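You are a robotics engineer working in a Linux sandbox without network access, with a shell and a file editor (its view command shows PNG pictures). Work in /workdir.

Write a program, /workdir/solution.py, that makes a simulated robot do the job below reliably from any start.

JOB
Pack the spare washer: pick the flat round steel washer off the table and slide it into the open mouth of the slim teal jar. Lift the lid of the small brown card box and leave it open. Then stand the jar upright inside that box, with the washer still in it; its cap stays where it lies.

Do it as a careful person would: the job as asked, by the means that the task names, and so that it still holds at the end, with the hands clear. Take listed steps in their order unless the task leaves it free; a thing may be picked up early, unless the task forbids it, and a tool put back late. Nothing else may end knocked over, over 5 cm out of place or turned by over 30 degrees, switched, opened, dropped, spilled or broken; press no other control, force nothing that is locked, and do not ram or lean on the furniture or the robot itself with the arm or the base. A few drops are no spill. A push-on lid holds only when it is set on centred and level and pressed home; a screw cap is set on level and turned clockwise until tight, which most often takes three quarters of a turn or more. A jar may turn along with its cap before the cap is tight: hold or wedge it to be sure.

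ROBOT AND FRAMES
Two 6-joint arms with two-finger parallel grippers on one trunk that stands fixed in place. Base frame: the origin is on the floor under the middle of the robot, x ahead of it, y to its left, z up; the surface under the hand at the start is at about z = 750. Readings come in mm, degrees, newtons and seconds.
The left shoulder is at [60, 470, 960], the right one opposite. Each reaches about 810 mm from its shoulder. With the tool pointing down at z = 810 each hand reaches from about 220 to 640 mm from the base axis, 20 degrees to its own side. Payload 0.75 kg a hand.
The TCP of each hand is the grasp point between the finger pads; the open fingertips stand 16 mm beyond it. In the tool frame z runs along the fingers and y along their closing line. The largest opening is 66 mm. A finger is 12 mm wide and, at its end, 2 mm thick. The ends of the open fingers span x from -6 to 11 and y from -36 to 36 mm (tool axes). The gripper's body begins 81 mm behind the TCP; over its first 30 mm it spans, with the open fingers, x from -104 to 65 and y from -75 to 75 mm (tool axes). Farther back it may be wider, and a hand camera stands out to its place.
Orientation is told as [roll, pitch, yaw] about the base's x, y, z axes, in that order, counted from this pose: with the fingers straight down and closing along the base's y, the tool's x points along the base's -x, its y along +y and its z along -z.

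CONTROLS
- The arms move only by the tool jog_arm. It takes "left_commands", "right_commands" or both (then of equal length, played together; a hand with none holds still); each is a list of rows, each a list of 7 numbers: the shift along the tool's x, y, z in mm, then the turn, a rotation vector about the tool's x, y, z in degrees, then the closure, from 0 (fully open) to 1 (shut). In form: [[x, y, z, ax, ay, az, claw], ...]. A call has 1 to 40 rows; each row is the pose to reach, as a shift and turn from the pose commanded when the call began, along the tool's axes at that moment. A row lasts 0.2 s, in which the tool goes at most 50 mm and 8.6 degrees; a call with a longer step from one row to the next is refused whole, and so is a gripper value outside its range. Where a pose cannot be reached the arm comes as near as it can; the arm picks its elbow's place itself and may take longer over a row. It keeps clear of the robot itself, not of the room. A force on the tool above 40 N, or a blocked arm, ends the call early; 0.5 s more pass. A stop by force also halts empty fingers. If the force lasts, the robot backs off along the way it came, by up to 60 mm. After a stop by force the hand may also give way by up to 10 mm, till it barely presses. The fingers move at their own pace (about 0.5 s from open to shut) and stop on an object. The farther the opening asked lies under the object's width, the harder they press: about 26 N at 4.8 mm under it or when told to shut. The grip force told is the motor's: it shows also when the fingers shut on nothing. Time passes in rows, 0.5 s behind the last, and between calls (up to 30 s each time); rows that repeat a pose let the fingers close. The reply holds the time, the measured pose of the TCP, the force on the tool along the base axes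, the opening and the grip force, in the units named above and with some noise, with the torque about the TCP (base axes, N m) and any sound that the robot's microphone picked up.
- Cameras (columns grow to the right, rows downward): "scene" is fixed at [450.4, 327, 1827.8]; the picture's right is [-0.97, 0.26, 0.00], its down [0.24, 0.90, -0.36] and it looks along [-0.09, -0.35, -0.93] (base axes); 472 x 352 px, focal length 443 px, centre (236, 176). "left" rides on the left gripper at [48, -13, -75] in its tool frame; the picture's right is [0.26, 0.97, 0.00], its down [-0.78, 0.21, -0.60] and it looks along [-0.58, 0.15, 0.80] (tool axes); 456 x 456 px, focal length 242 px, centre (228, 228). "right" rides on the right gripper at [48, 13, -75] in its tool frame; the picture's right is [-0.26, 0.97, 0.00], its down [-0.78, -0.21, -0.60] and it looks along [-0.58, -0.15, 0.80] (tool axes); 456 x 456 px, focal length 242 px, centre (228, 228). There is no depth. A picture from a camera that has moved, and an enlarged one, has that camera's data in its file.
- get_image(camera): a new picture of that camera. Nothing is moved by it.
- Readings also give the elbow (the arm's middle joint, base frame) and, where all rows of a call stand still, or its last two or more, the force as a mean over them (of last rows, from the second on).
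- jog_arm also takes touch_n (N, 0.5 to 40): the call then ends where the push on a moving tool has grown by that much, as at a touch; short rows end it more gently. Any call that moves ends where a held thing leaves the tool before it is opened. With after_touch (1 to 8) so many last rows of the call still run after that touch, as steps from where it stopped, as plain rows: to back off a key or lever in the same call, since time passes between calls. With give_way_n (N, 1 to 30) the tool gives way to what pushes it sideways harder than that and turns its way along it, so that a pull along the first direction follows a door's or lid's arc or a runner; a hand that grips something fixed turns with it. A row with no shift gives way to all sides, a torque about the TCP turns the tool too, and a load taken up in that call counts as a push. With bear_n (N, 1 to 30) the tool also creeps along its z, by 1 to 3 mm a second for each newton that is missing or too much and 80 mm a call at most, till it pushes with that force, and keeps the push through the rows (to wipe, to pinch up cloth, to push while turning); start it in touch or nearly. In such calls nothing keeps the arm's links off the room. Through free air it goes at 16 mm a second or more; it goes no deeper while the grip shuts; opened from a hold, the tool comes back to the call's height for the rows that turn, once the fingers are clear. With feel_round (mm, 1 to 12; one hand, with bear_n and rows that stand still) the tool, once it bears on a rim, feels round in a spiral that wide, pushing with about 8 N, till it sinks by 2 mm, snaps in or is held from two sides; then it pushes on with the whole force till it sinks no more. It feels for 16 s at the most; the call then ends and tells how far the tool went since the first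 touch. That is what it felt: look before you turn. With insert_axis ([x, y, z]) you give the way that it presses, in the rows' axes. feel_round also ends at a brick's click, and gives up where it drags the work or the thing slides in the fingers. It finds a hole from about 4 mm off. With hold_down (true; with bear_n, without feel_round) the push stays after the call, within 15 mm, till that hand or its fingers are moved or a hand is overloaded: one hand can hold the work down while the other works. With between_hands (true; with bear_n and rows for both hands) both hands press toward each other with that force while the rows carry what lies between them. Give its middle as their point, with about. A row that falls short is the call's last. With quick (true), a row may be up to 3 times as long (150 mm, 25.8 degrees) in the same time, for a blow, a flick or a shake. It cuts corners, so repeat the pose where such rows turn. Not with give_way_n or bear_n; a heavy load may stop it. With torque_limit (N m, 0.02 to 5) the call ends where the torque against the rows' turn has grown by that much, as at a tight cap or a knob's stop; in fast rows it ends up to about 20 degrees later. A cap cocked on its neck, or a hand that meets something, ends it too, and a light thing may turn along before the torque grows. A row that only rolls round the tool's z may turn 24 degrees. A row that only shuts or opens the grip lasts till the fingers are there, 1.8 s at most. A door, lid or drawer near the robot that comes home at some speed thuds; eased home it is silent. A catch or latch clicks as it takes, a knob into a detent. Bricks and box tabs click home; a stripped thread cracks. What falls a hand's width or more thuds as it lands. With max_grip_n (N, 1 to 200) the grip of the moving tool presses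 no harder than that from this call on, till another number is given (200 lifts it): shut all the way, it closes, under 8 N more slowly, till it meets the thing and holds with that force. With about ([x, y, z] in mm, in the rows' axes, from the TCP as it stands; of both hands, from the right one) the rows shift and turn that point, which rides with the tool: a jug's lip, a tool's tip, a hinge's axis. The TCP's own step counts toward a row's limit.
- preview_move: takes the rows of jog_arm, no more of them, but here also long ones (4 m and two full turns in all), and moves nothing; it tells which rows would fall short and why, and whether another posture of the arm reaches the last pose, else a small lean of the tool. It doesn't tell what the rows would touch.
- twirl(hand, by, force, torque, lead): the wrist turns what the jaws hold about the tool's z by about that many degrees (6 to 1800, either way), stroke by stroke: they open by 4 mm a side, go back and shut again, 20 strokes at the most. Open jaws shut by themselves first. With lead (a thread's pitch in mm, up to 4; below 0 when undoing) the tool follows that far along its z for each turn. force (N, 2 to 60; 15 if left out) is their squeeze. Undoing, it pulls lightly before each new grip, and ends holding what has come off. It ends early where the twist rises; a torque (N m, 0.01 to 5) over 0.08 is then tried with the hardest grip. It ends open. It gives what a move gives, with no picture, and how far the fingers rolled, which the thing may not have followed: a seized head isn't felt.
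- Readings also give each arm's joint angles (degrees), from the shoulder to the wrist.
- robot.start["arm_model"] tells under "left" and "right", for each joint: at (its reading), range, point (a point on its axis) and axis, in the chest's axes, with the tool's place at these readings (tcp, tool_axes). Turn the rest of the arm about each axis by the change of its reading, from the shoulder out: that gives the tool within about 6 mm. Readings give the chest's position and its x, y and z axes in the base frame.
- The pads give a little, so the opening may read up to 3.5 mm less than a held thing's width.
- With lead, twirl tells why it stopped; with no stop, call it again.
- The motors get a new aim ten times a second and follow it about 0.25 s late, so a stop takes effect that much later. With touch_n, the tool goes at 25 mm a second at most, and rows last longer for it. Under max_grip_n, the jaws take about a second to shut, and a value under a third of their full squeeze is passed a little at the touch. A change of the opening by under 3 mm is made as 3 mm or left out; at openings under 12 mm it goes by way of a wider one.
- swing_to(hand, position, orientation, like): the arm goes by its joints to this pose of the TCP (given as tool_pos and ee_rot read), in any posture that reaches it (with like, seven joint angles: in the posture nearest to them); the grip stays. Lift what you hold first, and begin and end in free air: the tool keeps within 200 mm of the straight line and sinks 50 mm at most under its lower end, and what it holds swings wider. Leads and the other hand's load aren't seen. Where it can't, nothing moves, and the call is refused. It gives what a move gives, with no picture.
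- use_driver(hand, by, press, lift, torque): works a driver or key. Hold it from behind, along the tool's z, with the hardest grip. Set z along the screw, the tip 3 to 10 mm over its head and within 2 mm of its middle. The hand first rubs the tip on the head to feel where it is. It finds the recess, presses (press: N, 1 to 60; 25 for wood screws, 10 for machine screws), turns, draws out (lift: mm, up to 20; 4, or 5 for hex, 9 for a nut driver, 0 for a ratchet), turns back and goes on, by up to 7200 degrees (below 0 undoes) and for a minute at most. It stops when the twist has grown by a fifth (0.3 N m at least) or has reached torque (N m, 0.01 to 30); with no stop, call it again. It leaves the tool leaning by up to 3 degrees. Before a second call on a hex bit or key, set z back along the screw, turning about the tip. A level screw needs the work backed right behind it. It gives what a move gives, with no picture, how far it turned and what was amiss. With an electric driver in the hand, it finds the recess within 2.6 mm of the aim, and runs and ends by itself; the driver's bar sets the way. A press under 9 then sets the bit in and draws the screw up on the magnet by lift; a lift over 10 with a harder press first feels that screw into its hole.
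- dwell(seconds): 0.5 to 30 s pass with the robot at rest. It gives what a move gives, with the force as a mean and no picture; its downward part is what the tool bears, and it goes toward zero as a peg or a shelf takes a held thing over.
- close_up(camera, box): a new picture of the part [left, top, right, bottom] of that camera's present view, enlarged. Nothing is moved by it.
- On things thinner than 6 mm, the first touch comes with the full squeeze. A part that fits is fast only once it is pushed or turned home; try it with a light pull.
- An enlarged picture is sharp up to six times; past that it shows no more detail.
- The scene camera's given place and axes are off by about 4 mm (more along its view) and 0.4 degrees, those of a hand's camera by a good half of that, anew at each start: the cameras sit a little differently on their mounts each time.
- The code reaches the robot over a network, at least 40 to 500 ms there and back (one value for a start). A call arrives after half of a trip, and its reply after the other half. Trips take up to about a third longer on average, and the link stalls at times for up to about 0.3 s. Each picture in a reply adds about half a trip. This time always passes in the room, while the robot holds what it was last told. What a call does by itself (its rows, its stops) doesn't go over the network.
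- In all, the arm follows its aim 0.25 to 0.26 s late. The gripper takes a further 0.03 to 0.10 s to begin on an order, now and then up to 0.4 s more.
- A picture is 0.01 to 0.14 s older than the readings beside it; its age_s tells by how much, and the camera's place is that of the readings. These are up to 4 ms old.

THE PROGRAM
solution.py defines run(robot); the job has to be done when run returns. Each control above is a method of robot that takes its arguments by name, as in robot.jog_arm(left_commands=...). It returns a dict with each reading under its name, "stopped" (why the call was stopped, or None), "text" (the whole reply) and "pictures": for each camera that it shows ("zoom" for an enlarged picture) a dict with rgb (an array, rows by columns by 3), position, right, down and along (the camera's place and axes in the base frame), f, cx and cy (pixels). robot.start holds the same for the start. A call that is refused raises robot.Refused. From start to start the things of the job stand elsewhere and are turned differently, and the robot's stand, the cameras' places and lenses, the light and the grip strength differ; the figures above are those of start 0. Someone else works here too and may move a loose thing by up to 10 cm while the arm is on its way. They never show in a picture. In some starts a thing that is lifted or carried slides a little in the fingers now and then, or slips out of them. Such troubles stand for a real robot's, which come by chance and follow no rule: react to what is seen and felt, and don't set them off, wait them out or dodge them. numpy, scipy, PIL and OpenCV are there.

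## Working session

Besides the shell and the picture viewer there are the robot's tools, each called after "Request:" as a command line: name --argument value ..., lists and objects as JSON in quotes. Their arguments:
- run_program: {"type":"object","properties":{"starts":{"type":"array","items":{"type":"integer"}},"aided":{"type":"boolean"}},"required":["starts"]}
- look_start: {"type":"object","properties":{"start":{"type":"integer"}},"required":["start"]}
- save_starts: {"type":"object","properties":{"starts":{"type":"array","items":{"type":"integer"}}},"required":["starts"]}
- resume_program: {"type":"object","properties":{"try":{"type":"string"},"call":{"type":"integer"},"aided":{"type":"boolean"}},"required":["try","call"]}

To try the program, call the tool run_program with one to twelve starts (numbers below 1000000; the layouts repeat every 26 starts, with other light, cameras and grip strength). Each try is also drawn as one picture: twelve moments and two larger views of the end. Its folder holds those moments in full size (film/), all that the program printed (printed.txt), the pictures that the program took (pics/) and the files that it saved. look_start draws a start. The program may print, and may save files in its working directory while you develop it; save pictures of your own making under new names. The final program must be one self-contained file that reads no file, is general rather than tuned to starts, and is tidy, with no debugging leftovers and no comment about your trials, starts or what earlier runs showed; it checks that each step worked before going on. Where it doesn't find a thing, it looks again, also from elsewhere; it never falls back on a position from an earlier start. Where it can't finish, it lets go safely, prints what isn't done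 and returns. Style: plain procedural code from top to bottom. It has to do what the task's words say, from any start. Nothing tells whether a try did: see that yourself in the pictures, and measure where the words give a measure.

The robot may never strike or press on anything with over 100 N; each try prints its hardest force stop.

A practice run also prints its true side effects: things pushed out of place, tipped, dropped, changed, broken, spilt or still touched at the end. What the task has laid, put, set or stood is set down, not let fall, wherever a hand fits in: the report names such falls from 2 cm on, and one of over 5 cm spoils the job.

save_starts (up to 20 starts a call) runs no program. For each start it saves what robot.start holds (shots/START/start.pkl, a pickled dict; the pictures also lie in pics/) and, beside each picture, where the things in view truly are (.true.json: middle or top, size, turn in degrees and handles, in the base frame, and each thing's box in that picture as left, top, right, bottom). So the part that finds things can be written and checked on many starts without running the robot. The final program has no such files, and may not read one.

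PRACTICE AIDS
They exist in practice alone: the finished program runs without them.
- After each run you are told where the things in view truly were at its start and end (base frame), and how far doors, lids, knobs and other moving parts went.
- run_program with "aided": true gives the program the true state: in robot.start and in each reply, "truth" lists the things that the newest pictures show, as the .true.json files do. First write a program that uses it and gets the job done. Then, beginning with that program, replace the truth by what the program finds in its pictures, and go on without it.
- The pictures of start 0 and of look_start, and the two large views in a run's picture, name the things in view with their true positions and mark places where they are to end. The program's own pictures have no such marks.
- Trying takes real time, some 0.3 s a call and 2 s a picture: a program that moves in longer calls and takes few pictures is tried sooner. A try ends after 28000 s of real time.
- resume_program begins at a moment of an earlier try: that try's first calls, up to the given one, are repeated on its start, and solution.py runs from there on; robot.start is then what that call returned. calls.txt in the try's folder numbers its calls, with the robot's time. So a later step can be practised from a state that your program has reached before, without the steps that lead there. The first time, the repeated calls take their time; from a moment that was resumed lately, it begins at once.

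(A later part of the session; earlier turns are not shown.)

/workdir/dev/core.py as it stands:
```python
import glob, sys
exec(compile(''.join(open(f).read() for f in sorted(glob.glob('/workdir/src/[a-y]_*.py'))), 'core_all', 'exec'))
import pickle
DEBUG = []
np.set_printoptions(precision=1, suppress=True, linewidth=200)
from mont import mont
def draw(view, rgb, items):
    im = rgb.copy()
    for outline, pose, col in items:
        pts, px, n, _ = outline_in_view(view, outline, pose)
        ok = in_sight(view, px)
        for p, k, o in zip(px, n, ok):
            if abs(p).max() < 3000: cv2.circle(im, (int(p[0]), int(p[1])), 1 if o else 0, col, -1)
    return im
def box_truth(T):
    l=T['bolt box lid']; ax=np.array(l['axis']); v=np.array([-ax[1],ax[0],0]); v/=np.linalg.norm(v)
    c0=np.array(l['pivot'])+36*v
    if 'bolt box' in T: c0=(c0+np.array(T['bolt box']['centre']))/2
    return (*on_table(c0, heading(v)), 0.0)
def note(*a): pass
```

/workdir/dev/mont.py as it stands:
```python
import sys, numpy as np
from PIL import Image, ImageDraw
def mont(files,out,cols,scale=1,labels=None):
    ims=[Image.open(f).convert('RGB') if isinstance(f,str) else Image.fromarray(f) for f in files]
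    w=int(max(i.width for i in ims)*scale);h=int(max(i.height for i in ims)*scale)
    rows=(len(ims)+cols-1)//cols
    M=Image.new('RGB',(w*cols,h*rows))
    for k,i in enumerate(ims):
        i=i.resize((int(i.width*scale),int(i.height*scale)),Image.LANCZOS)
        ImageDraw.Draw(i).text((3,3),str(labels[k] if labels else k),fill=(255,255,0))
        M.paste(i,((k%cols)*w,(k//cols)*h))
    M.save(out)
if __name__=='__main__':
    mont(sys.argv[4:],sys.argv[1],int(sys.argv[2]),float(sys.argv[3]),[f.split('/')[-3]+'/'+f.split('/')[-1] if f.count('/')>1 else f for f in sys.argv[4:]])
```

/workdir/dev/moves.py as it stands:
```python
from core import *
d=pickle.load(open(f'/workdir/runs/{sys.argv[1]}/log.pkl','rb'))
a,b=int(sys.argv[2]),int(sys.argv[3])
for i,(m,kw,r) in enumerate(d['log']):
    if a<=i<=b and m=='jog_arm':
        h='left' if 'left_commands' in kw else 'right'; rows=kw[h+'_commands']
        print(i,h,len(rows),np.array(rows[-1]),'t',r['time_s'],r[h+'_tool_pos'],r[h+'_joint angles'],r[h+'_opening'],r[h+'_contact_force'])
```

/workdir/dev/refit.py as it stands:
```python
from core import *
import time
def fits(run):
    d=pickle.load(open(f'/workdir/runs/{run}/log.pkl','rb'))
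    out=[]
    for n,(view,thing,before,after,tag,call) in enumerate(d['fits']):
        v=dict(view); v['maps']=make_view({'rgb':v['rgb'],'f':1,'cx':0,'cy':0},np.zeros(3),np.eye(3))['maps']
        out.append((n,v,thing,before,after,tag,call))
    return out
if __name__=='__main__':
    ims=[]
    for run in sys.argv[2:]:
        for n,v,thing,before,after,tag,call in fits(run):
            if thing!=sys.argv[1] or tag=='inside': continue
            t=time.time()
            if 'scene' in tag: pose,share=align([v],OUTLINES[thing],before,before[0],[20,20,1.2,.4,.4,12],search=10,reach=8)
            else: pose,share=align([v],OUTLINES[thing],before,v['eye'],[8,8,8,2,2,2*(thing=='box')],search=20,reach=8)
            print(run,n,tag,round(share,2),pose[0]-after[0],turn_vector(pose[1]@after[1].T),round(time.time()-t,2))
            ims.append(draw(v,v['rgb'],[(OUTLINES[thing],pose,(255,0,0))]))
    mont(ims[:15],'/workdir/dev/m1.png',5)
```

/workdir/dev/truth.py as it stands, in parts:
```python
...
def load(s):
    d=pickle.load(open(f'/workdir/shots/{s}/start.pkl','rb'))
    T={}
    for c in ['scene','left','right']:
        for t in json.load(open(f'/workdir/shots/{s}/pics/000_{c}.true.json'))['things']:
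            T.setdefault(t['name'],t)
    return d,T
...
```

Request:
run_program --starts '[10,3]' --aided true

```text
start 10: the program ran to its end; ended at 462 s after 217 calls; force stops 0; side effects: teal jar is still touched; picture: runs/015_start10/film.png
truly, at the start (base frame, mm): washer middle [476.0, -170.0, 751.0], turned 74.0 degrees; teal jar top [327.0, 74.0, 754.0], turned 55.0 degrees; bolt box lid middle [566.0, 194.0, 801.0], turned to -0.0 degrees (shut 0.0, open 130.0); teal ribbed jar middle [327.0, 74.0, 847.0], turned 55.0 degrees; spares box top [569.0, 192.0, 754.0], turned -125.0 degrees
truly, at the end (base frame, mm): teal jar top [569.0, 190.0, 775.0], turned 80.0 degrees; bolt box lid middle [618.0, 157.0, 832.0], turned to 125.8 degrees (shut 0.0, open 130.0); teal ribbed jar middle [572.0, 189.0, 869.0], turned 80.0 degrees; bolt box middle [570.0, 192.0, 775.0], turned -126.0 degrees; teal ribbed jar cap middle [700.0, 50.0, 760.0], turned -90.0 degrees; tumbler middle [600.0, 557.0, 796.0], turned -90.0 degrees
truly, parts that move: bolt box lid turns from 0 (shut) to 130 (open) degrees: -0 at the start, -0 to 125.8 on the way, 125.8 at the end
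0.1 4. ] [-0.7 -1.   0. ]
      settle left [ 15.9 -21.8 -50.8] -> [ 1.8 -0.3  0. ] [-0.2 -0.3  0.5]
      settle left [ 1.8 -0.3  0. ] -> [-1.2 -1.2  1.3] [-0.2 -0.   0.3]
25 c70 fix left jar 0.74 [-0.6 -0.3  0.5] [ 0.2 -0.1 -0. ]
      settle left [-2.3 -2.1  1.8] -> [ 0.5 -0.   2.2] [ 0.1 -0.4  0.5]
26 c72 fix left jar 0.71 [-0.   0.1 -0.4] [-0.   0.1  0. ]
      settle left [ 15.1 -21.4 -40. ] -> [ 1.7 -0.2  1.3] [-0.1 -0.2  0. ]
      settle left [ 1.7 -0.2  1.3] -> [-1.  -0.2  1.2] [ 0.2 -0.2 -0.4]
27 c75 fix left jar 0.67 [-0.1  0.3  0.1] [ 0.2 -0.1 -0. ]
jar opening 55.0
28 c80 watch box 0.93 [-6.5 -0.1 -2.8] [0.2 1.2 1. ] 119.6
29 c80 watch jar 0.58 [ 5.1  6.5 -5.7] [-0.2 -1.2  0. ]
   foot [ 78.9 101.9  23.7] tilt [0.9 0.3] true centre [ 75. 107. 129.] foot [ 73.9 108.6  35. ] z [780.0, 977.0] tilt 1 lid 121.4
30 c83 watch box 0.92 [ 1.6  2.5 -0.7] [-0.1 -0.3  0.2] 120.7
31 c83 watch jar 0.58 [ 7.1 -3.   4.6] [-0.5 -0.7  0. ]
   foot [ 1.6 -2.  70.8] tilt [ 0.2 -0. ] true centre [ -0.1   3.6 172. ] foot [ 0.1  5.  78. ] z [824.0, 1020.0] tilt 1 lid 121.4
      settle left [  0.1  -2.5 -13.8] -> [-1.3  3.  -2.3] [ 0.1  0.3 -0.2]
      settle left [-1.3  3.  -2.3] -> [ 0.8 -0.8  0.3] [-0.2 -0.1 -0.3]
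      settle left [ 0.8 -0.8  0.3] -> [ 0.2 -0.7  0.8] [-0.2 -0.1 -0.2]
32 c87 watch box 0.85 [-0.4 -0.   0.2] [ 0.1  0.1 -0. ] 120.7
33 c87 watch jar 0.55 [-3.6 -4.3  3.7] [-1.   0.7  0. ]
   foot [ 1.   5.2 59.9] tilt [-0.2 -1. ] true centre [ -1.3   5.2 157. ] foot [-0.2  7.2 64. ] z [809.0, 1005.0] tilt 1 lid 121.4
34 c89 watch box 0.86 [ 0.7  0.2 -0.4] [-0.1 -0.2 -0. ] 120.9
35 c89 watch jar 0.57 [-3.   1.2 -0.4] [ 0.2  1.2 -0. ]
   foot [ 0.3  1.9 44.5] tilt [-0.5 -0.8] true centre [ -1.7   2.4 141. ] foot [-0.9  3.  48. ] z [793.0, 989.0] tilt 1 lid 121.4
36 c91 watch box 0.91 [ 0.2 -0.3  0. ] [-0.1 -0.1 -0.2] 120.8
37 c91 watch jar 0.52 [-7.2  4.7  0.1] [1.7 2.2 0. ]
   foot [-1.1  0.  22.3] tilt [-1.1  0.3] true centre [ -4.5   2.9 120. ] foot [-1.2  1.6 26. ] z [771.0, 969.0] tilt 2 lid 121.5
38 c93 watch box 0.92 [ 0.2  0.  -0.1] [-0.  -0.1 -0. ] 121.0
39 c93 watch jar 0.56 [-12.    5.2   1. ] [1.8 3.5 0. ]
   foot [-1.7 -1.6 21.6] tilt [-1.1  0.1] true centre [ -4.2   0.7 119. ] foot [-1.2  1.6 25. ] z [770.0, 968.0] tilt 2 lid 121.5
Trouble: the jar does not get to the floor of the box
Trouble: the box is nowhere to be seen
Trouble: the box is nowhere to be seen
Trouble: the box is nowhere to be seen
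Trouble: the box is nowhere to be seen

start 3: the program ran to its end; ended at 412 s after 271 calls; force stops 0; side effects: teal jar is still touched; picture: runs/015_start3/film.png
truly, at the start (base frame, mm): washer middle [310.0, -155.0, 751.0], turned 127.0 degrees; bolt box lid middle [564.0, 327.0, 801.0], turned to -0.0 degrees (shut 0.0, open 130.0); teal ribbed jar middle [394.0, 164.0, 847.0], turned -78.0 degrees; spares box top [568.0, 328.0, 754.0], turned -70.0 degrees; bolt box middle [568.0, 328.0, 775.0], turned -70.0 degrees
truly, at the end (base frame, mm): teal jar top [571.0, 319.0, 775.0], turned -51.0 degrees; bolt box lid middle [623.0, 348.0, 834.0], turned to 122.1 degrees (shut 0.0, open 130.0); teal ribbed jar middle [571.0, 321.0, 869.0], turned -51.0 degrees; bolt box middle [568.0, 328.0, 775.0], turned -70.0 degrees; tumbler middle [500.0, 660.0, 796.0], turned -90.0 degrees; teal ribbed jar cap middle [600.0, -50.0, 760.0], turned -90.0 degrees
truly, parts that move: bolt box lid turns from 0 (shut) to 130 (open) degrees: -0 at the start, -0 to 122.1 on the way, 122.1 at the end
.5
40 c100 watch box 0.92 [0. 0. 0.] [ 0. -0. -0.] 118.5
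41 c100 watch jar 0.84 [ 0.3  0.4 -0.2] [ 0.1 -0.1 -0. ]
   foot [-1.  0. 58.] tilt [-1.5  0.2] true centre [ -0.5   4.4 157. ] foot [ 4.3  5.9 64. ] z [808.0, 1006.0] tilt 3 lid 118.5
42 c102 watch box 0.92 [ 0.2  0.3 -0.2] [ 0.1 -0.1  0. ] 118.6
43 c102 watch jar 0.75 [-1.5 -2.7 -0.2] [-0.4  0.4 -0. ]
   foot [ 0.4  3.3 48.2] tilt [-0.1 -0.5] true centre [  3.    5.3 147. ] foot [ 4.   8.1 53. ] z [798.0, 996.0] tilt 2 lid 118.5
      settle left [ 1.1  3.7 -4.6] -> [0.9 1.5 1.2] [ 0.1 -0.3  0.1]
      settle left [0.9 1.5 1.2] -> [ 1.5 -1.2  2. ] [-0.2 -0.5  0.2]
      settle left [ 1.5 -1.2  2. ] -> [-0.1 -2.  -0.4] [-0.3 -0.3  0.3]
      settle left [-0.1 -2.  -0.4] -> [ 0.3 -1.   0.5] [-0.3 -0.4  0.2]
      settle left [ 0.3 -1.   0.5] -> [-1.4  2.2 -0.2] [ 0.2 -0.1 -0. ]
44 c109 watch box 0.92 [-0.1 -0.1  0.1] [ 0. -0. -0.] 118.6
45 c109 watch jar 0.84 [ 0.7  1.5 -0. ] [-0.  0. -0.]
   foot [-1.7  1.4 57.1] tilt [-0.2 -0.1] true centre [  0.8   5.  156. ] foot [ 3.7  7.2 63. ] z [808.0, 1005.0] tilt 2 lid 118.5
      settle left [-2.1  0.7 -0.1] -> [1.  1.8 0.8] [ 0.3 -0.6  0. ]
      settle left [1.  1.8 0.8] -> [ 1.3 -2.5  0.9] [-0.1 -0.8 -0.3]
      settle left [ 1.3 -2.5  0.9] -> [0.7 0.  0.4] [ 0.1 -0.7 -0.4]
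46 c113 watch box 0.93 [-0.1 -0.2  0.1] [-0.1 -0.   0. ] 118.9
47 c113 watch jar 0.78 [ 0.5  0.6 -0.1] [-0.  -0.1  0. ]
   foot [-0.1 -0.6 56.5] tilt [-0.6  0.1] true centre [  2.3   3.4 156. ] foot [ 5.2  5.6 62. ] z [807.0, 1004.0] tilt 2 lid 118.5
48 c115 watch box 0.94 [ 0.1  0.1 -0.1] [ 0. -0. -0.] 118.8
49 c115 watch jar 0.72 [-0.7 -1.6 -0.5] [-0.2  0.2 -0. ]
   foot [-2.8  2.6 45.2] tilt [ 0.3 -0.6] true centre [  0.8   5.  145. ] foot [ 1.8  7.9 51. ] z [796.0, 993.0] tilt 2 lid 118.6
50 c117 watch box 0.95 [-0.  -0.2  0.1] [-0.  -0.1 -0.1] 118.9
51 c117 watch jar 0.82 [ 1.8 -0.8 -0. ] [-0.1 -0.3 -0. ]
   foot [-4.7  4.  20.1] tilt [ 1.1 -0.9] true centre [  1.4   6.9 120. ] foot [ 0.2  9.5 27. ] z [771.0, 969.0] tilt 2 lid 118.6
52 c119 watch box 0.94 [ 0.1  0.  -0.1] [-0. -0. -0.] 119.0
53 c119 watch jar 0.79 [-6.2  2.  -0.5] [0.8 1.8 0. ]
   foot [-7.2  3.2 18.5] tilt [ 1.1 -0. ] true centre [ -0.4   7.6 119. ] foot [ 0.2  9.5 26. ] z [770.0, 968.0] tilt 2 lid 118.6
Trouble: the jar does not get to the floor of the box
Trouble: the box is nowhere to be seen
Trouble: the box is nowhere to be seen
Trouble: the box is nowhere to be seen
Trouble: the box is nowhere to be seen
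```

View /workdir/runs/015_start10/film.png

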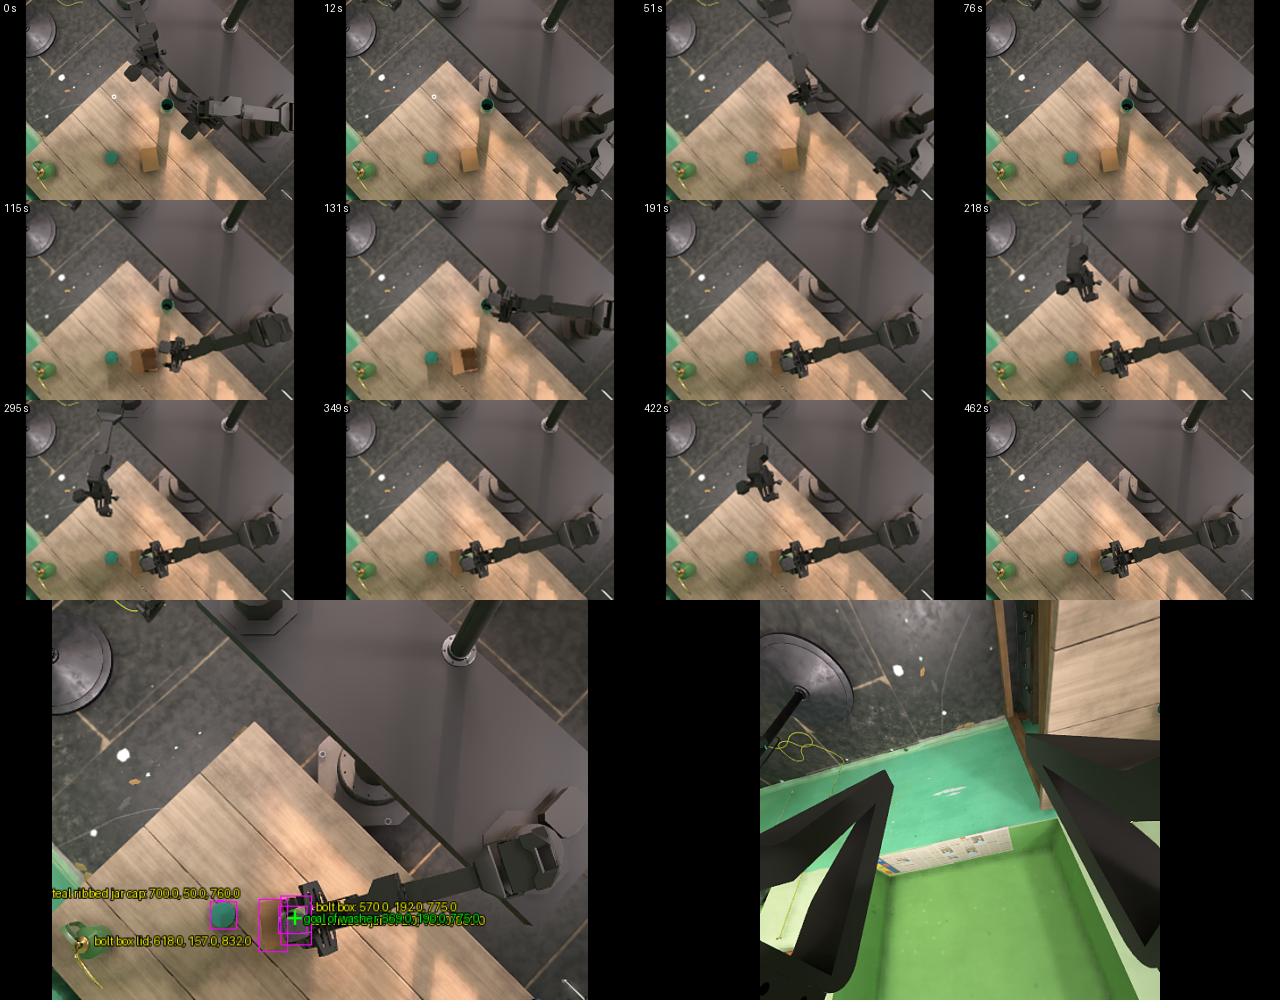

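```bash
cd /workdir && head -90 runs/015_start10/printed.txt; python3 dev/mont.py dev/m2.png 4 1 runs/015_start10/fit_{22,23,24,27,28,29,31,39}.jpg
```

```text
 0 c6 search scene jar 0.98 [ 8.2  3.6 -0.1] [ 0.3 -0.  -0. ]
 1 c8 search scene box 0.87 [ 1.  15.   0.6] [0.4 0.5 4.9] 0.0
 2 c10 search scene washer 1.0 [-0.3 -0.1  0.1] [-0. -0.  0.]
reach right 0 0 0 1.0
 3 c12 fix right washer 0.97 [  4.  -12.   -0.9] [-1.5 -0.3  0. ]
      settle right [  4.   -4.7 -53.6] -> [-0.9  0.9 -0. ] [ 0.  -0.4  0.1]
 4 c14 fix right washer 1.0 [1.  1.7 1.1] [-0.1 -0.1 -0. ]
      settle right [ -0.4   3.6 -37.8] -> [0.2 0.5 1.2] [ 0.3  0.1 -0.1]
 5 c17 fix right washer 0.99 [ 1.4 -1.   1.2] [-0.   0.6  0. ]
 6 c19 fix right washer 0.99 [-0.9 -0.6 -1.6] [-0.  0. -0.]
washer miss [2.5 0.4 0.4]
      settle right [-1.7 -1.8  9.6] -> [-1.2 -0.5 -0.8] [-0.4  0.1  0.4]
 7 c21 fix right washer 1.0 [0.6 0.3 0. ] [0. 0. 0.]
 8 c23 fix right washer 1.0 [ 0.3 -0.1 -0. ] [ 0.  -0.1  0. ]
washer miss [-0.9 -0.1  0.3]
reach right 0 20 0 1.0
 9 c27 fix right jar 0.94 [ 3.4 -1.3 -1.2] [-0.1 -0.3 -0. ]
      settle right [  0.9  -2.2 -31.5] -> [ 0.3 -0.6 -1.4] [-0.1 -0.1 -0.1]
10 c29 fix right jar 0.85 [-0.6 -0.2 -0.6] [-0.1  0.1  0. ]
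  call 31 heard: thud
11 c35 fix right jar 0.92 [-1.1  2.   0.1] [ 0.2 -0.1 -0. ]
      settle right [-4.1  0.3  0. ] -> [-0.1  1.1  3.6] [ 0.6 -0.6 -0.4]
12 c37 fix right jar 0.92 [-0.4 -0.3 -0.2] [-0.   0.1 -0. ]
13 c38 inside jar 0 [0. 0. 0.] [0. 0. 0.]
washer on floor 0.83535457 3.503551
14 c42 search scene jar 0.98 [8.2 3.6 0. ] [ 0.3 -0.  -0. ]
15 c44 search scene box 0.87 [ 1.1 15.1  0.7] [  0.3   0.5 -15.1] 0.0
16 c46 front box 0.56 [ 1.4 -5.5 -1.9] [ 1.8  0.5 -3.5] -0.0
17 c46 front box 0.86 [ 1.3 -6.  -2.3] [ 1.9  0.5 -3.5] 0.0
label 0.21316832304000854 0.713257372379303
hook (np.float64(11.804682963075853), 'left', [0, 36, 0, 1]) 1.0
18 c48 fix left box 0.95 [ 0.9 -1.  -0.1] [-0.2 -1.5  0.2] 0.0
      settle left [ 29.3 -18.4 -64.2] -> [1.2 1.5 1.1] [-0.2 -0.2  0. ]
19 c50 fix left box 0.95 [-0.  -0.6  0.5] [-0.3  0.6 -0.1] 0.0
      settle left [  2.1   1.5 -33.3] -> [-2.2  0.6 -0.6] [-0.1  0.4  0.3]
      settle left [-2.2  0.6 -0.6] -> [-0.6 -0.6  1.8] [-0.  -0.1  0.1]
20 c53 fix left box 0.95 [ 0.7 -1.1  0.1] [ 0.1 -0.2  0. ] 0.0
      settle left [ 9.7 -8.7  1.9] -> [ 2.   1.  -0.2] [ 0.3 -0.5 -0.1]
      settle left [ 2.   1.  -0.2] -> [-0.6  0.3 -1.1] [ 0.6  0.  -0.3]
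21 c59 lid box 0.96 [ 1.2  1.5 -3.4] [0.2 0.9 0.4] 115.9
22 c63 search scene box 0.88 [12.1 18.8 -0. ] [ 0.4 -0.3  4.7] 121.5
23 c65 search scene jar 0.98 [12.2 -0.4 -0.1] [ 0.3 -0.  -0. ]
grip left 35 1.5
24 c67 fix left jar 0.77 [4.9 0.1 4. ] [-0.7 -1.   0. ]
      settle left [ 15.9 -21.8 -50.8] -> [ 1.8 -0.3  0. ] [-0.2 -0.3  0.5]
      settle left [ 1.8 -0.3  0. ] -> [-1.2 -1.2  1.3] [-0.2 -0.   0.3]
25 c70 fix left jar 0.74 [-0.6 -0.3  0.5] [ 0.2 -0.1 -0. ]
      settle left [-2.3 -2.1  1.8] -> [ 0.5 -0.   2.2] [ 0.1 -0.4  0.5]
26 c72 fix left jar 0.71 [-0.   0.1 -0.4] [-0.   0.1  0. ]
      settle left [ 15.1 -21.4 -40. ] -> [ 1.7 -0.2  1.3] [-0.1 -0.2  0. ]
      settle left [ 1.7 -0.2  1.3] -> [-1.  -0.2  1.2] [ 0.2 -0.2 -0.4]
27 c75 fix left jar 0.67 [-0.1  0.3  0.1] [ 0.2 -0.1 -0. ]
jar opening 55.0
28 c80 watch box 0.93 [-6.5 -0.1 -2.8] [0.2 1.2 1. ] 119.6
29 c80 watch jar 0.58 [ 5.1  6.5 -5.7] [-0.2 -1.2  0. ]
   foot [ 78.9 101.9  23.7] tilt [0.9 0.3] true centre [ 75. 107. 129.] foot [ 73.9 108.6  35. ] z [780.0, 977.0] tilt 1 lid 121.4
30 c83 watch box 0.92 [ 1.6  2.5 -0.7] [-0.1 -0.3  0.2] 120.7
31 c83 watch jar 0.58 [ 7.1 -3.   4.6] [-0.5 -0.7  0. ]
   foot [ 1.6 -2.  70.8] tilt [ 0.2 -0. ] true centre [ -0.1   3.6 172. ] foot [ 0.1  5.  78. ] z [824.0, 1020.0] tilt 1 lid 121.4
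      settle left [  0.1  -2.5 -13.8] -> [-1.3  3.  -2.3] [ 0.1  0.3 -0.2]
      settle left [-1.3  3.  -2.3] -> [ 0.8 -0.8  0.3] [-0.2 -0.1 -0.3]
      settle left [ 0.8 -0.8  0.3] -> [ 0.2 -0.7  0.8] [-0.2 -0.1 -0.2]
32 c87 watch box 0.85 [-0.4 -0.   0.2] [ 0.1  0.1 -0. ] 120.7
33 c87 watch jar 0.55 [-3.6 -4.3  3.7] [-1.   0.7  0. ]
   foot [ 1.   5.2 59.9] tilt [-0.2 -1. ] true centre [ -1.3   5.2 157. ] foot [-0.2  7.2 64. ] z [809.0, 1005.0] tilt 1 lid 121.4
34 c89 watch box 0.86 [ 0.7  0.2 -0.4] [-0.1 -0.2 -0. ] 120.9
35 c89 watch jar 0.57 [-3.   1.2 -0.4] [ 0.2  1.2 -0. ]
   foot [ 0.3  1.9 44.5] tilt [-0.5 -0.8] true centre [ -1.7   2.4 141. ] foot [-0.9  3.  48. ] z [793.0, 989.0] tilt 1 lid 121.4
36 c91 watch box 0.91 [ 0.2 -0.3  0. ] [-0.1 -0.1 -0.2] 120.8
37 c91 watch jar 0.52 [-7.2  4.7  0.1] [1.7 2.2 0. ]
   foot [-1.1  0.  22.3] tilt [-1.1  0.3] true centre [ -4.5   2.9 120. ] foot [-1.2  1.6 26. ] z [771.0, 969.0] tilt 2 lid 121.5
38 c93 watch box 0.92 [ 0.2  0.  -0.1] [-0.  -0.1 -0. ] 121.0
39 c93 watch jar 0.56 [-12.    5.2   1. ] [1.8 3.5 0. ]
   foot [-1.7 -1.6 21.6] tilt [-1.1  0.1] true centre [ -4.2   0.7 119. ] foot [-1.2  1.6 25. ] z [770.0, 968.0] tilt 2 lid 121.5
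Trouble: the jar does not get to the floor of the box
Trouble: the box is nowhere to be seen
Trouble: the box is nowhere to be seen
Trouble: the box is nowhere to be seen
Trouble: the box is nowhere to be seen
```

View /workdir/dev/m2.png

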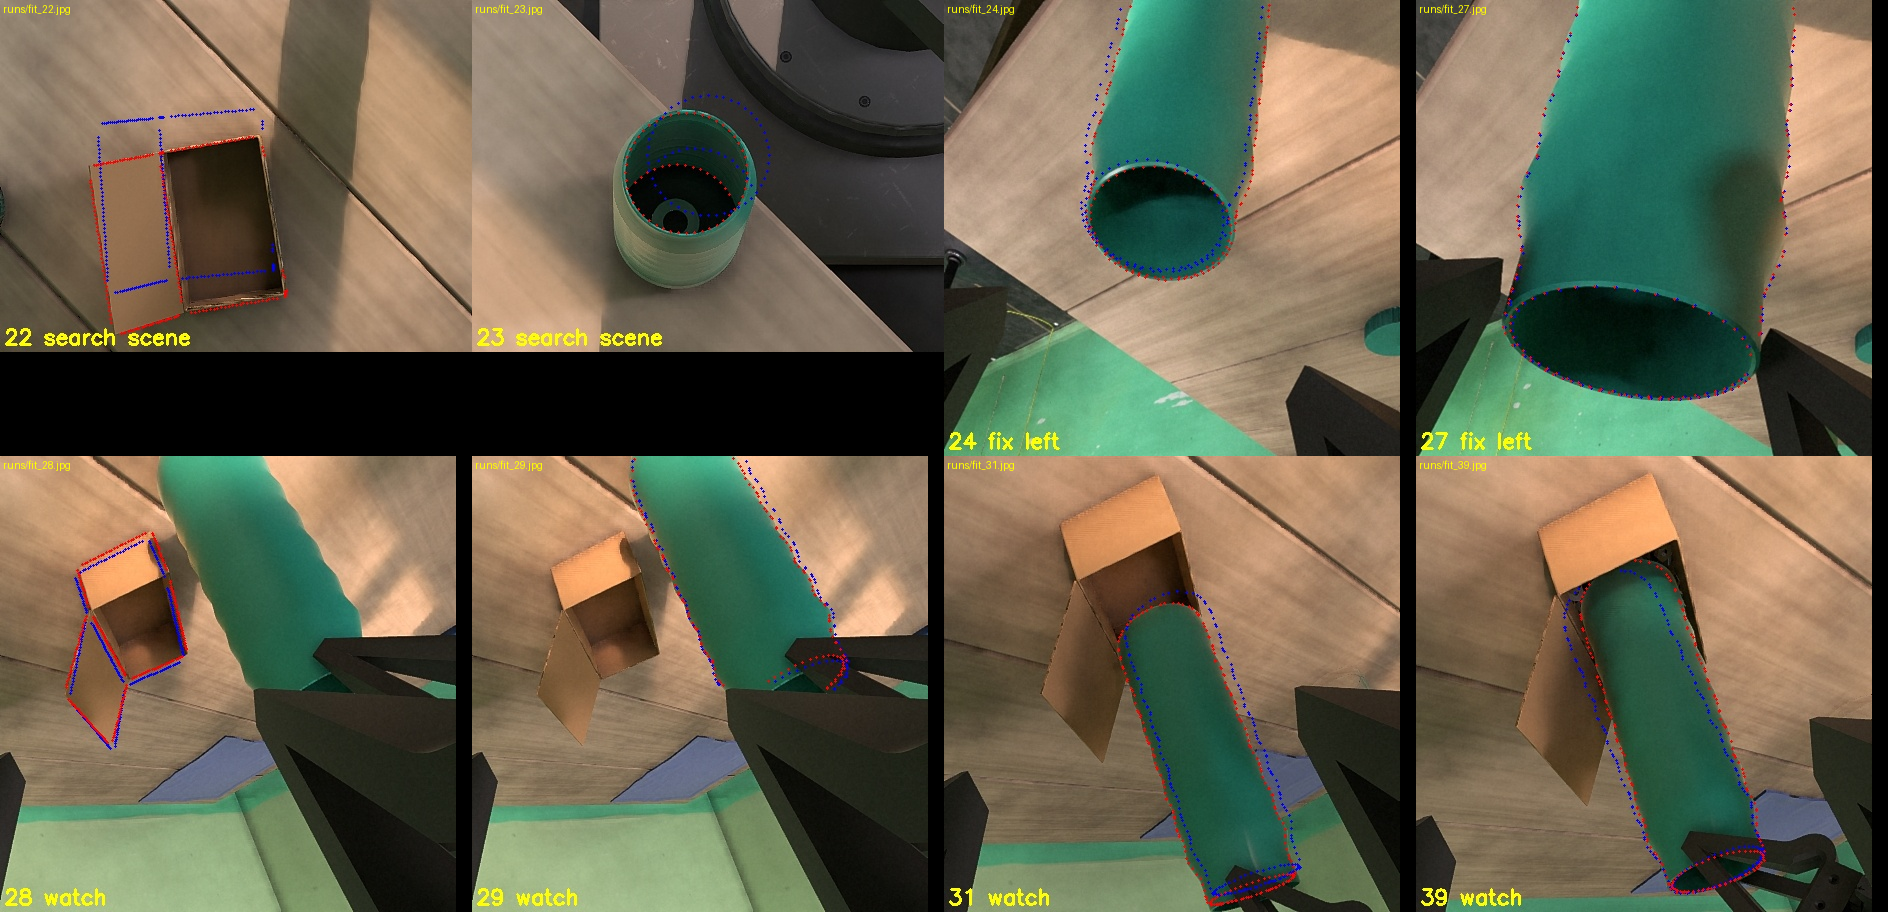

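```bash
cd /workdir/dev && python3 - <<'EOF'
from refit import *
ims=[]
F=fits('015_start10')
for n,box in ((21,None),(22,(80,110,310,340)),(31,(90,0,320,230)),(35,(90,0,320,230)),(37,(90,0,320,230)),(39,(90,0,320,230))):
    im=F[n][1]['rgb']
    if box: im=im[box[1]:box[3],box[0]:box[2]]
    im=(255*(cv2.resize(im,(690,690),interpolation=cv2.INTER_CUBIC)/255.)**0.7).astype(np.uint8)
    ims.append(im)
mont(ims,'m1.png',3)
d=pickle.load(open('/workdir/runs/015_start10/log.pkl','rb'))
for i in (57,59,63,93):
    print(i,d['log'][i][0]); 
    for t in d['log'][i][2].get('truth') or []: print('   ',t)
EOF
python3 moves.py 015_start10 75 94
```

```text
57 jog_arm
    {'name': 'washer', 'centre': [327.0, 72.0, 755.0], 'size': [24.0, 24.0, 3.0], 'yaw': 105.0, 'tilt': 0, 'foot_top_z': [754.0, 757.0]}
    {'name': 'teal jar', 'top': [327.0, 74.0, 754.0], 'size': [44.0, 44.0], 'yaw': 55.0}
    {'name': 'bolt box lid', 'centre': [616.0, 159.0, 834.0], 'handles': [[632.0, 148.0, 866.0]], 'moves': 'turns', 'axis': [0.58, 0.82, 0.0], 'pivot': [599.0, 171.0, 800.0], 'now': 121.4, 'shut_open': [0.0, 130.0]}
    {'name': 'teal ribbed jar', 'centre': [327.0, 74.0, 847.0], 'size': [64.0, 64.0, 195.0], 'yaw': 55.0, 'tilt': 0, 'foot_top_z': [750.0, 945.0]}
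    {'name': 'spares box', 'top': [569.0, 192.0, 754.0], 'size': [106.0, 66.0], 'yaw': -125.0}
    {'name': 'bolt box', 'centre': [569.0, 192.0, 775.0], 'size': [112.0, 72.0, 50.0], 'yaw': -125.0, 'tilt': 0, 'foot_top_z': [750.0, 800.0]}
    {'name': 'teal ribbed jar cap', 'centre': [700.0, 50.0, 760.0], 'size': [64.0, 64.0, 20.0], 'yaw': -90.0, 'tilt': 0, 'foot_top_z': [750.0, 770.0]}
    {'name': 'tumbler', 'centre': [600.0, 557.0, 796.0], 'size': [80.0, 78.0, 92.0], 'yaw': -90.0, 'tilt': 0, 'foot_top_z': [750.0, 842.0]}
59 close_up
    {'name': 'washer', 'centre': [327.0, 72.0, 755.0], 'size': [24.0, 24.0, 3.0], 'yaw': 105.0, 'tilt': 0, 'foot_top_z': [754.0, 757.0]}
    {'name': 'teal jar', 'top': [327.0, 74.0, 754.0], 'size': [44.0, 44.0], 'yaw': 55.0}
    {'name': 'bolt box lid', 'centre': [616.0, 159.0, 834.0], 'handles': [[632.0, 148.0, 866.0]], 'moves': 'turns', 'axis': [0.58, 0.82, 0.0], 'pivot': [599.0, 171.0, 800.0], 'now': 121.4, 'shut_open': [0.0, 130.0]}
    {'name': 'teal ribbed jar', 'centre': [327.0, 74.0, 847.0], 'size': [64.0, 64.0, 195.0], 'yaw': 55.0, 'tilt': 0, 'foot_top_z': [750.0, 945.0]}
    {'name': 'spares box', 'top': [569.0, 192.0, 754.0], 'size': [106.0, 66.0], 'yaw': -125.0}
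    {'name': 'bolt box', 'centre': [569.0, 192.0, 775.0], 'size': [112.0, 72.0, 50.0], 'yaw': -125.0, 'tilt': 0, 'foot_top_z': [750.0, 800.0]}
    {'name': 'teal ribbed jar cap', 'centre': [700.0, 50.0, 760.0], 'size': [64.0, 64.0, 20.0], 'yaw': -90.0, 'tilt': 0, 'foot_top_z': [750.0, 770.0]}
    {'name': 'tumbler', 'centre': [600.0, 557.0, 796.0], 'size': [80.0, 78.0, 92.0], 'yaw': -90.0, 'tilt': 0, 'foot_top_z': [750.0, 842.0]}
63 close_up
    {'name': 'washer', 'centre': [327.0, 72.0, 755.0], 'size': [24.0, 24.0, 3.0], 'yaw': 105.0, 'tilt': 0, 'foot_top_z': [754.0, 757.0]}
    {'name': 'teal jar', 'top': [327.0, 74.0, 754.0], 'size': [44.0, 44.0], 'yaw': 55.0}
    {'name': 'bolt box lid', 'centre': [616.0, 159.0, 834.0], 'handles': [[632.0, 148.0, 866.0]], 'moves': 'turns', 'axis': [0.58, 0.82, 0.0], 'pivot': [599.0, 171.0, 800.0], 'now': 121.4, 'shut_open': [0.0, 130.0]}
    {'name': 'teal ribbed jar', 'centre': [327.0, 74.0, 847.0], 'size': [64.0, 64.0, 195.0], 'yaw': 55.0, 'tilt': 0, 'foot_top_z': [750.0, 945.0]}
    {'name': 'spares box', 'top': [569.0, 192.0, 754.0], 'size': [106.0, 66.0], 'yaw': -125.0}
93 close_up
    {'name': 'washer', 'centre': [571.0, 188.0, 777.0], 'size': [24.0, 24.0, 3.0], 'yaw': 131.0, 'tilt': 2, 'foot_top_z': [775.0, 778.0]}
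    {'name': 'teal jar', 'top': [569.0, 190.0, 775.0], 'size': [44.0, 44.0], 'yaw': 81.0}
    {'name': 'bolt box lid', 'centre': [616.0, 159.0, 834.0], 'handles': [[632.0, 148.0, 866.0]], 'moves': 'turns', 'axis': [0.58, 0.82, 0.0], 'pivot': [599.0, 171.0, 800.0], 'now': 121.5, 'shut_open': [0.0, 130.0]}
    {'name': 'teal ribbed jar', 'centre': [572.0, 189.0, 869.0], 'size': [64.0, 64.0, 195.0], 'yaw': 81.0, 'tilt': 2, 'foot_top_z': [770.0, 968.0]}
    {'name': 'spares box', 'top': [569.0, 192.0, 754.0], 'size': [106.0, 66.0], 'yaw': -125.0}
    {'name': 'bolt box', 'centre': [569.0, 192.0, 775.0], 'size': [112.0, 72.0, 50.0], 'yaw': -125.0, 'tilt': 0, 'foot_top_z': [750.0, 800.0]}
    {'name': 'teal ribbed jar cap', 'centre': [700.0, 50.0, 760.0], 'size': [64.0, 64.0, 20.0], 'yaw': -90.0, 'tilt': 0, 'foot_top_z': [750.0, 770.0]}
    {'name': 'tumbler', 'centre': [600.0, 557.0, 796.0], 'size': [80.0, 78.0, 92.0], 'yaw': -90.0, 'tilt': 0, 'foot_top_z': [750.0, 842.0]}
76 left 5 [0. 0. 0. 0. 0. 0. 1.] t 142.4 [328.9, 76.0, 947.8] [55.2, 7.2, 0.0, 110.4, 2.3, 27.5, -5.7] 55.0 [-3.8, 4.9, 3.1]
77 left 40 [-16.7  39.3 -24.2  -2.6  -0.2  -3.5   1. ] t 151.4 [361.1, 96.1, 978.8] [50.8, 5.2, 0.0, 106.6, 1.6, 33.0, -5.1] 55.0 [-5.8, 7.2, 1.4]
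78 left 16 [ -2.1 101.8   4.7  -7.    0.2  -9.5   1. ] t 155.5 [444.5, 151.4, 977.1] [39.2, 8.7, 0.0, 102.3, 1.9, 33.8, -4.9] 55.0 [-10.9, 9.3, -3.9]
79 right 17 [-68.2 473.7 165.6 -29.6 -17.4 -44.    0. ] t 160.0 [453.0, -1.2, 1024.3] [47.4, 28.3, 0.0, 63.8, 10.2, 52.2, -5.9] 65.9 [-13.1, -13.5, -4.1]
81 left 12 [-36.4   2.1 -51.7  -0.2  -1.3  -0.7   1. ] t 164.1 [448.6, 150.7, 1022.1] [39.1, 7.0, 0.0, 95.4, 1.4, 42.7, -3.7] 55.0 [-0.8, 0.9, -10.5]
82 left 19 [-36.7 109.4  54.2  -6.2   2.3  -8.7   1. ] t 169.0 [566.8, 192.4, 1019.6] [28.4, 22.0, 0.0, 73.9, 1.3, 50.1, -3.6] 55.0 [-14.1, 8.2, -3.9]
84 left 4 [ 8.4 -5.9 15.8  0.2  0.5  0.4  1. ] t 171.4 [567.7, 186.5, 1008.0] [29.0, 22.9, 0.0, 74.8, 0.7, 48.1, -2.6] 55.0 [0.3, 0.7, 5.3]
85 left 3 [ 3.4  4.4  0.5 -0.3  0.8 -0.4  1. ] t 172.9 [567.0, 189.2, 1005.5] [28.8, 22.9, 0.0, 75.0, 0.6, 48.4, -2.7] 55.0 [-1.7, 1.0, 2.3]
86 left 3 [-2.1 -0.8  0.   0.  -0.6  0.   1. ] t 174.5 [567.6, 189.1, 1005.0] [28.8, 23.0, 0.0, 75.0, 0.5, 48.3, -2.7] 55.0 [-0.7, 0.7, 4.0]
88 left 5 [ 9.1 -1.  15.1 -0.6 -0.4  1.1  1. ] t 177.1 [569.2, 189.5, 989.9] [28.8, 23.3, 0.0, 77.7, 0.1, 44.3, -3.1] 55.0 [4.1, -2.5, 7.1]
90 left 7 [19.  -1.7 25.4 -0.6 -0.7  0.3  1. ] t 180.2 [570.8, 186.9, 967.3] [29.3, 23.9, 0.0, 82.2, -1.3, 37.1, -1.9] 55.4 [13.3, -6.9, 13.4]
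92 left 9 [15.8  3.4 14.9  0.2 -1.6 -0.3  1. ] t 183.6 [572.9, 189.5, 965.2] [28.7, 22.7, 0.0, 86.3, -0.3, 30.4, -3.0] 55.4 [12.4, -8.7, 21.9]
94 right 8 [-22.7   6.5 -41.6   0.   -4.5  -0.7   0. ] t 186.8 [451.3, -0.5, 1050.4] [47.6, 26.2, 0.0, 63.7, 10.2, 51.5, -6.2] 65.9 [7.9, 8.0, -3.0]
```

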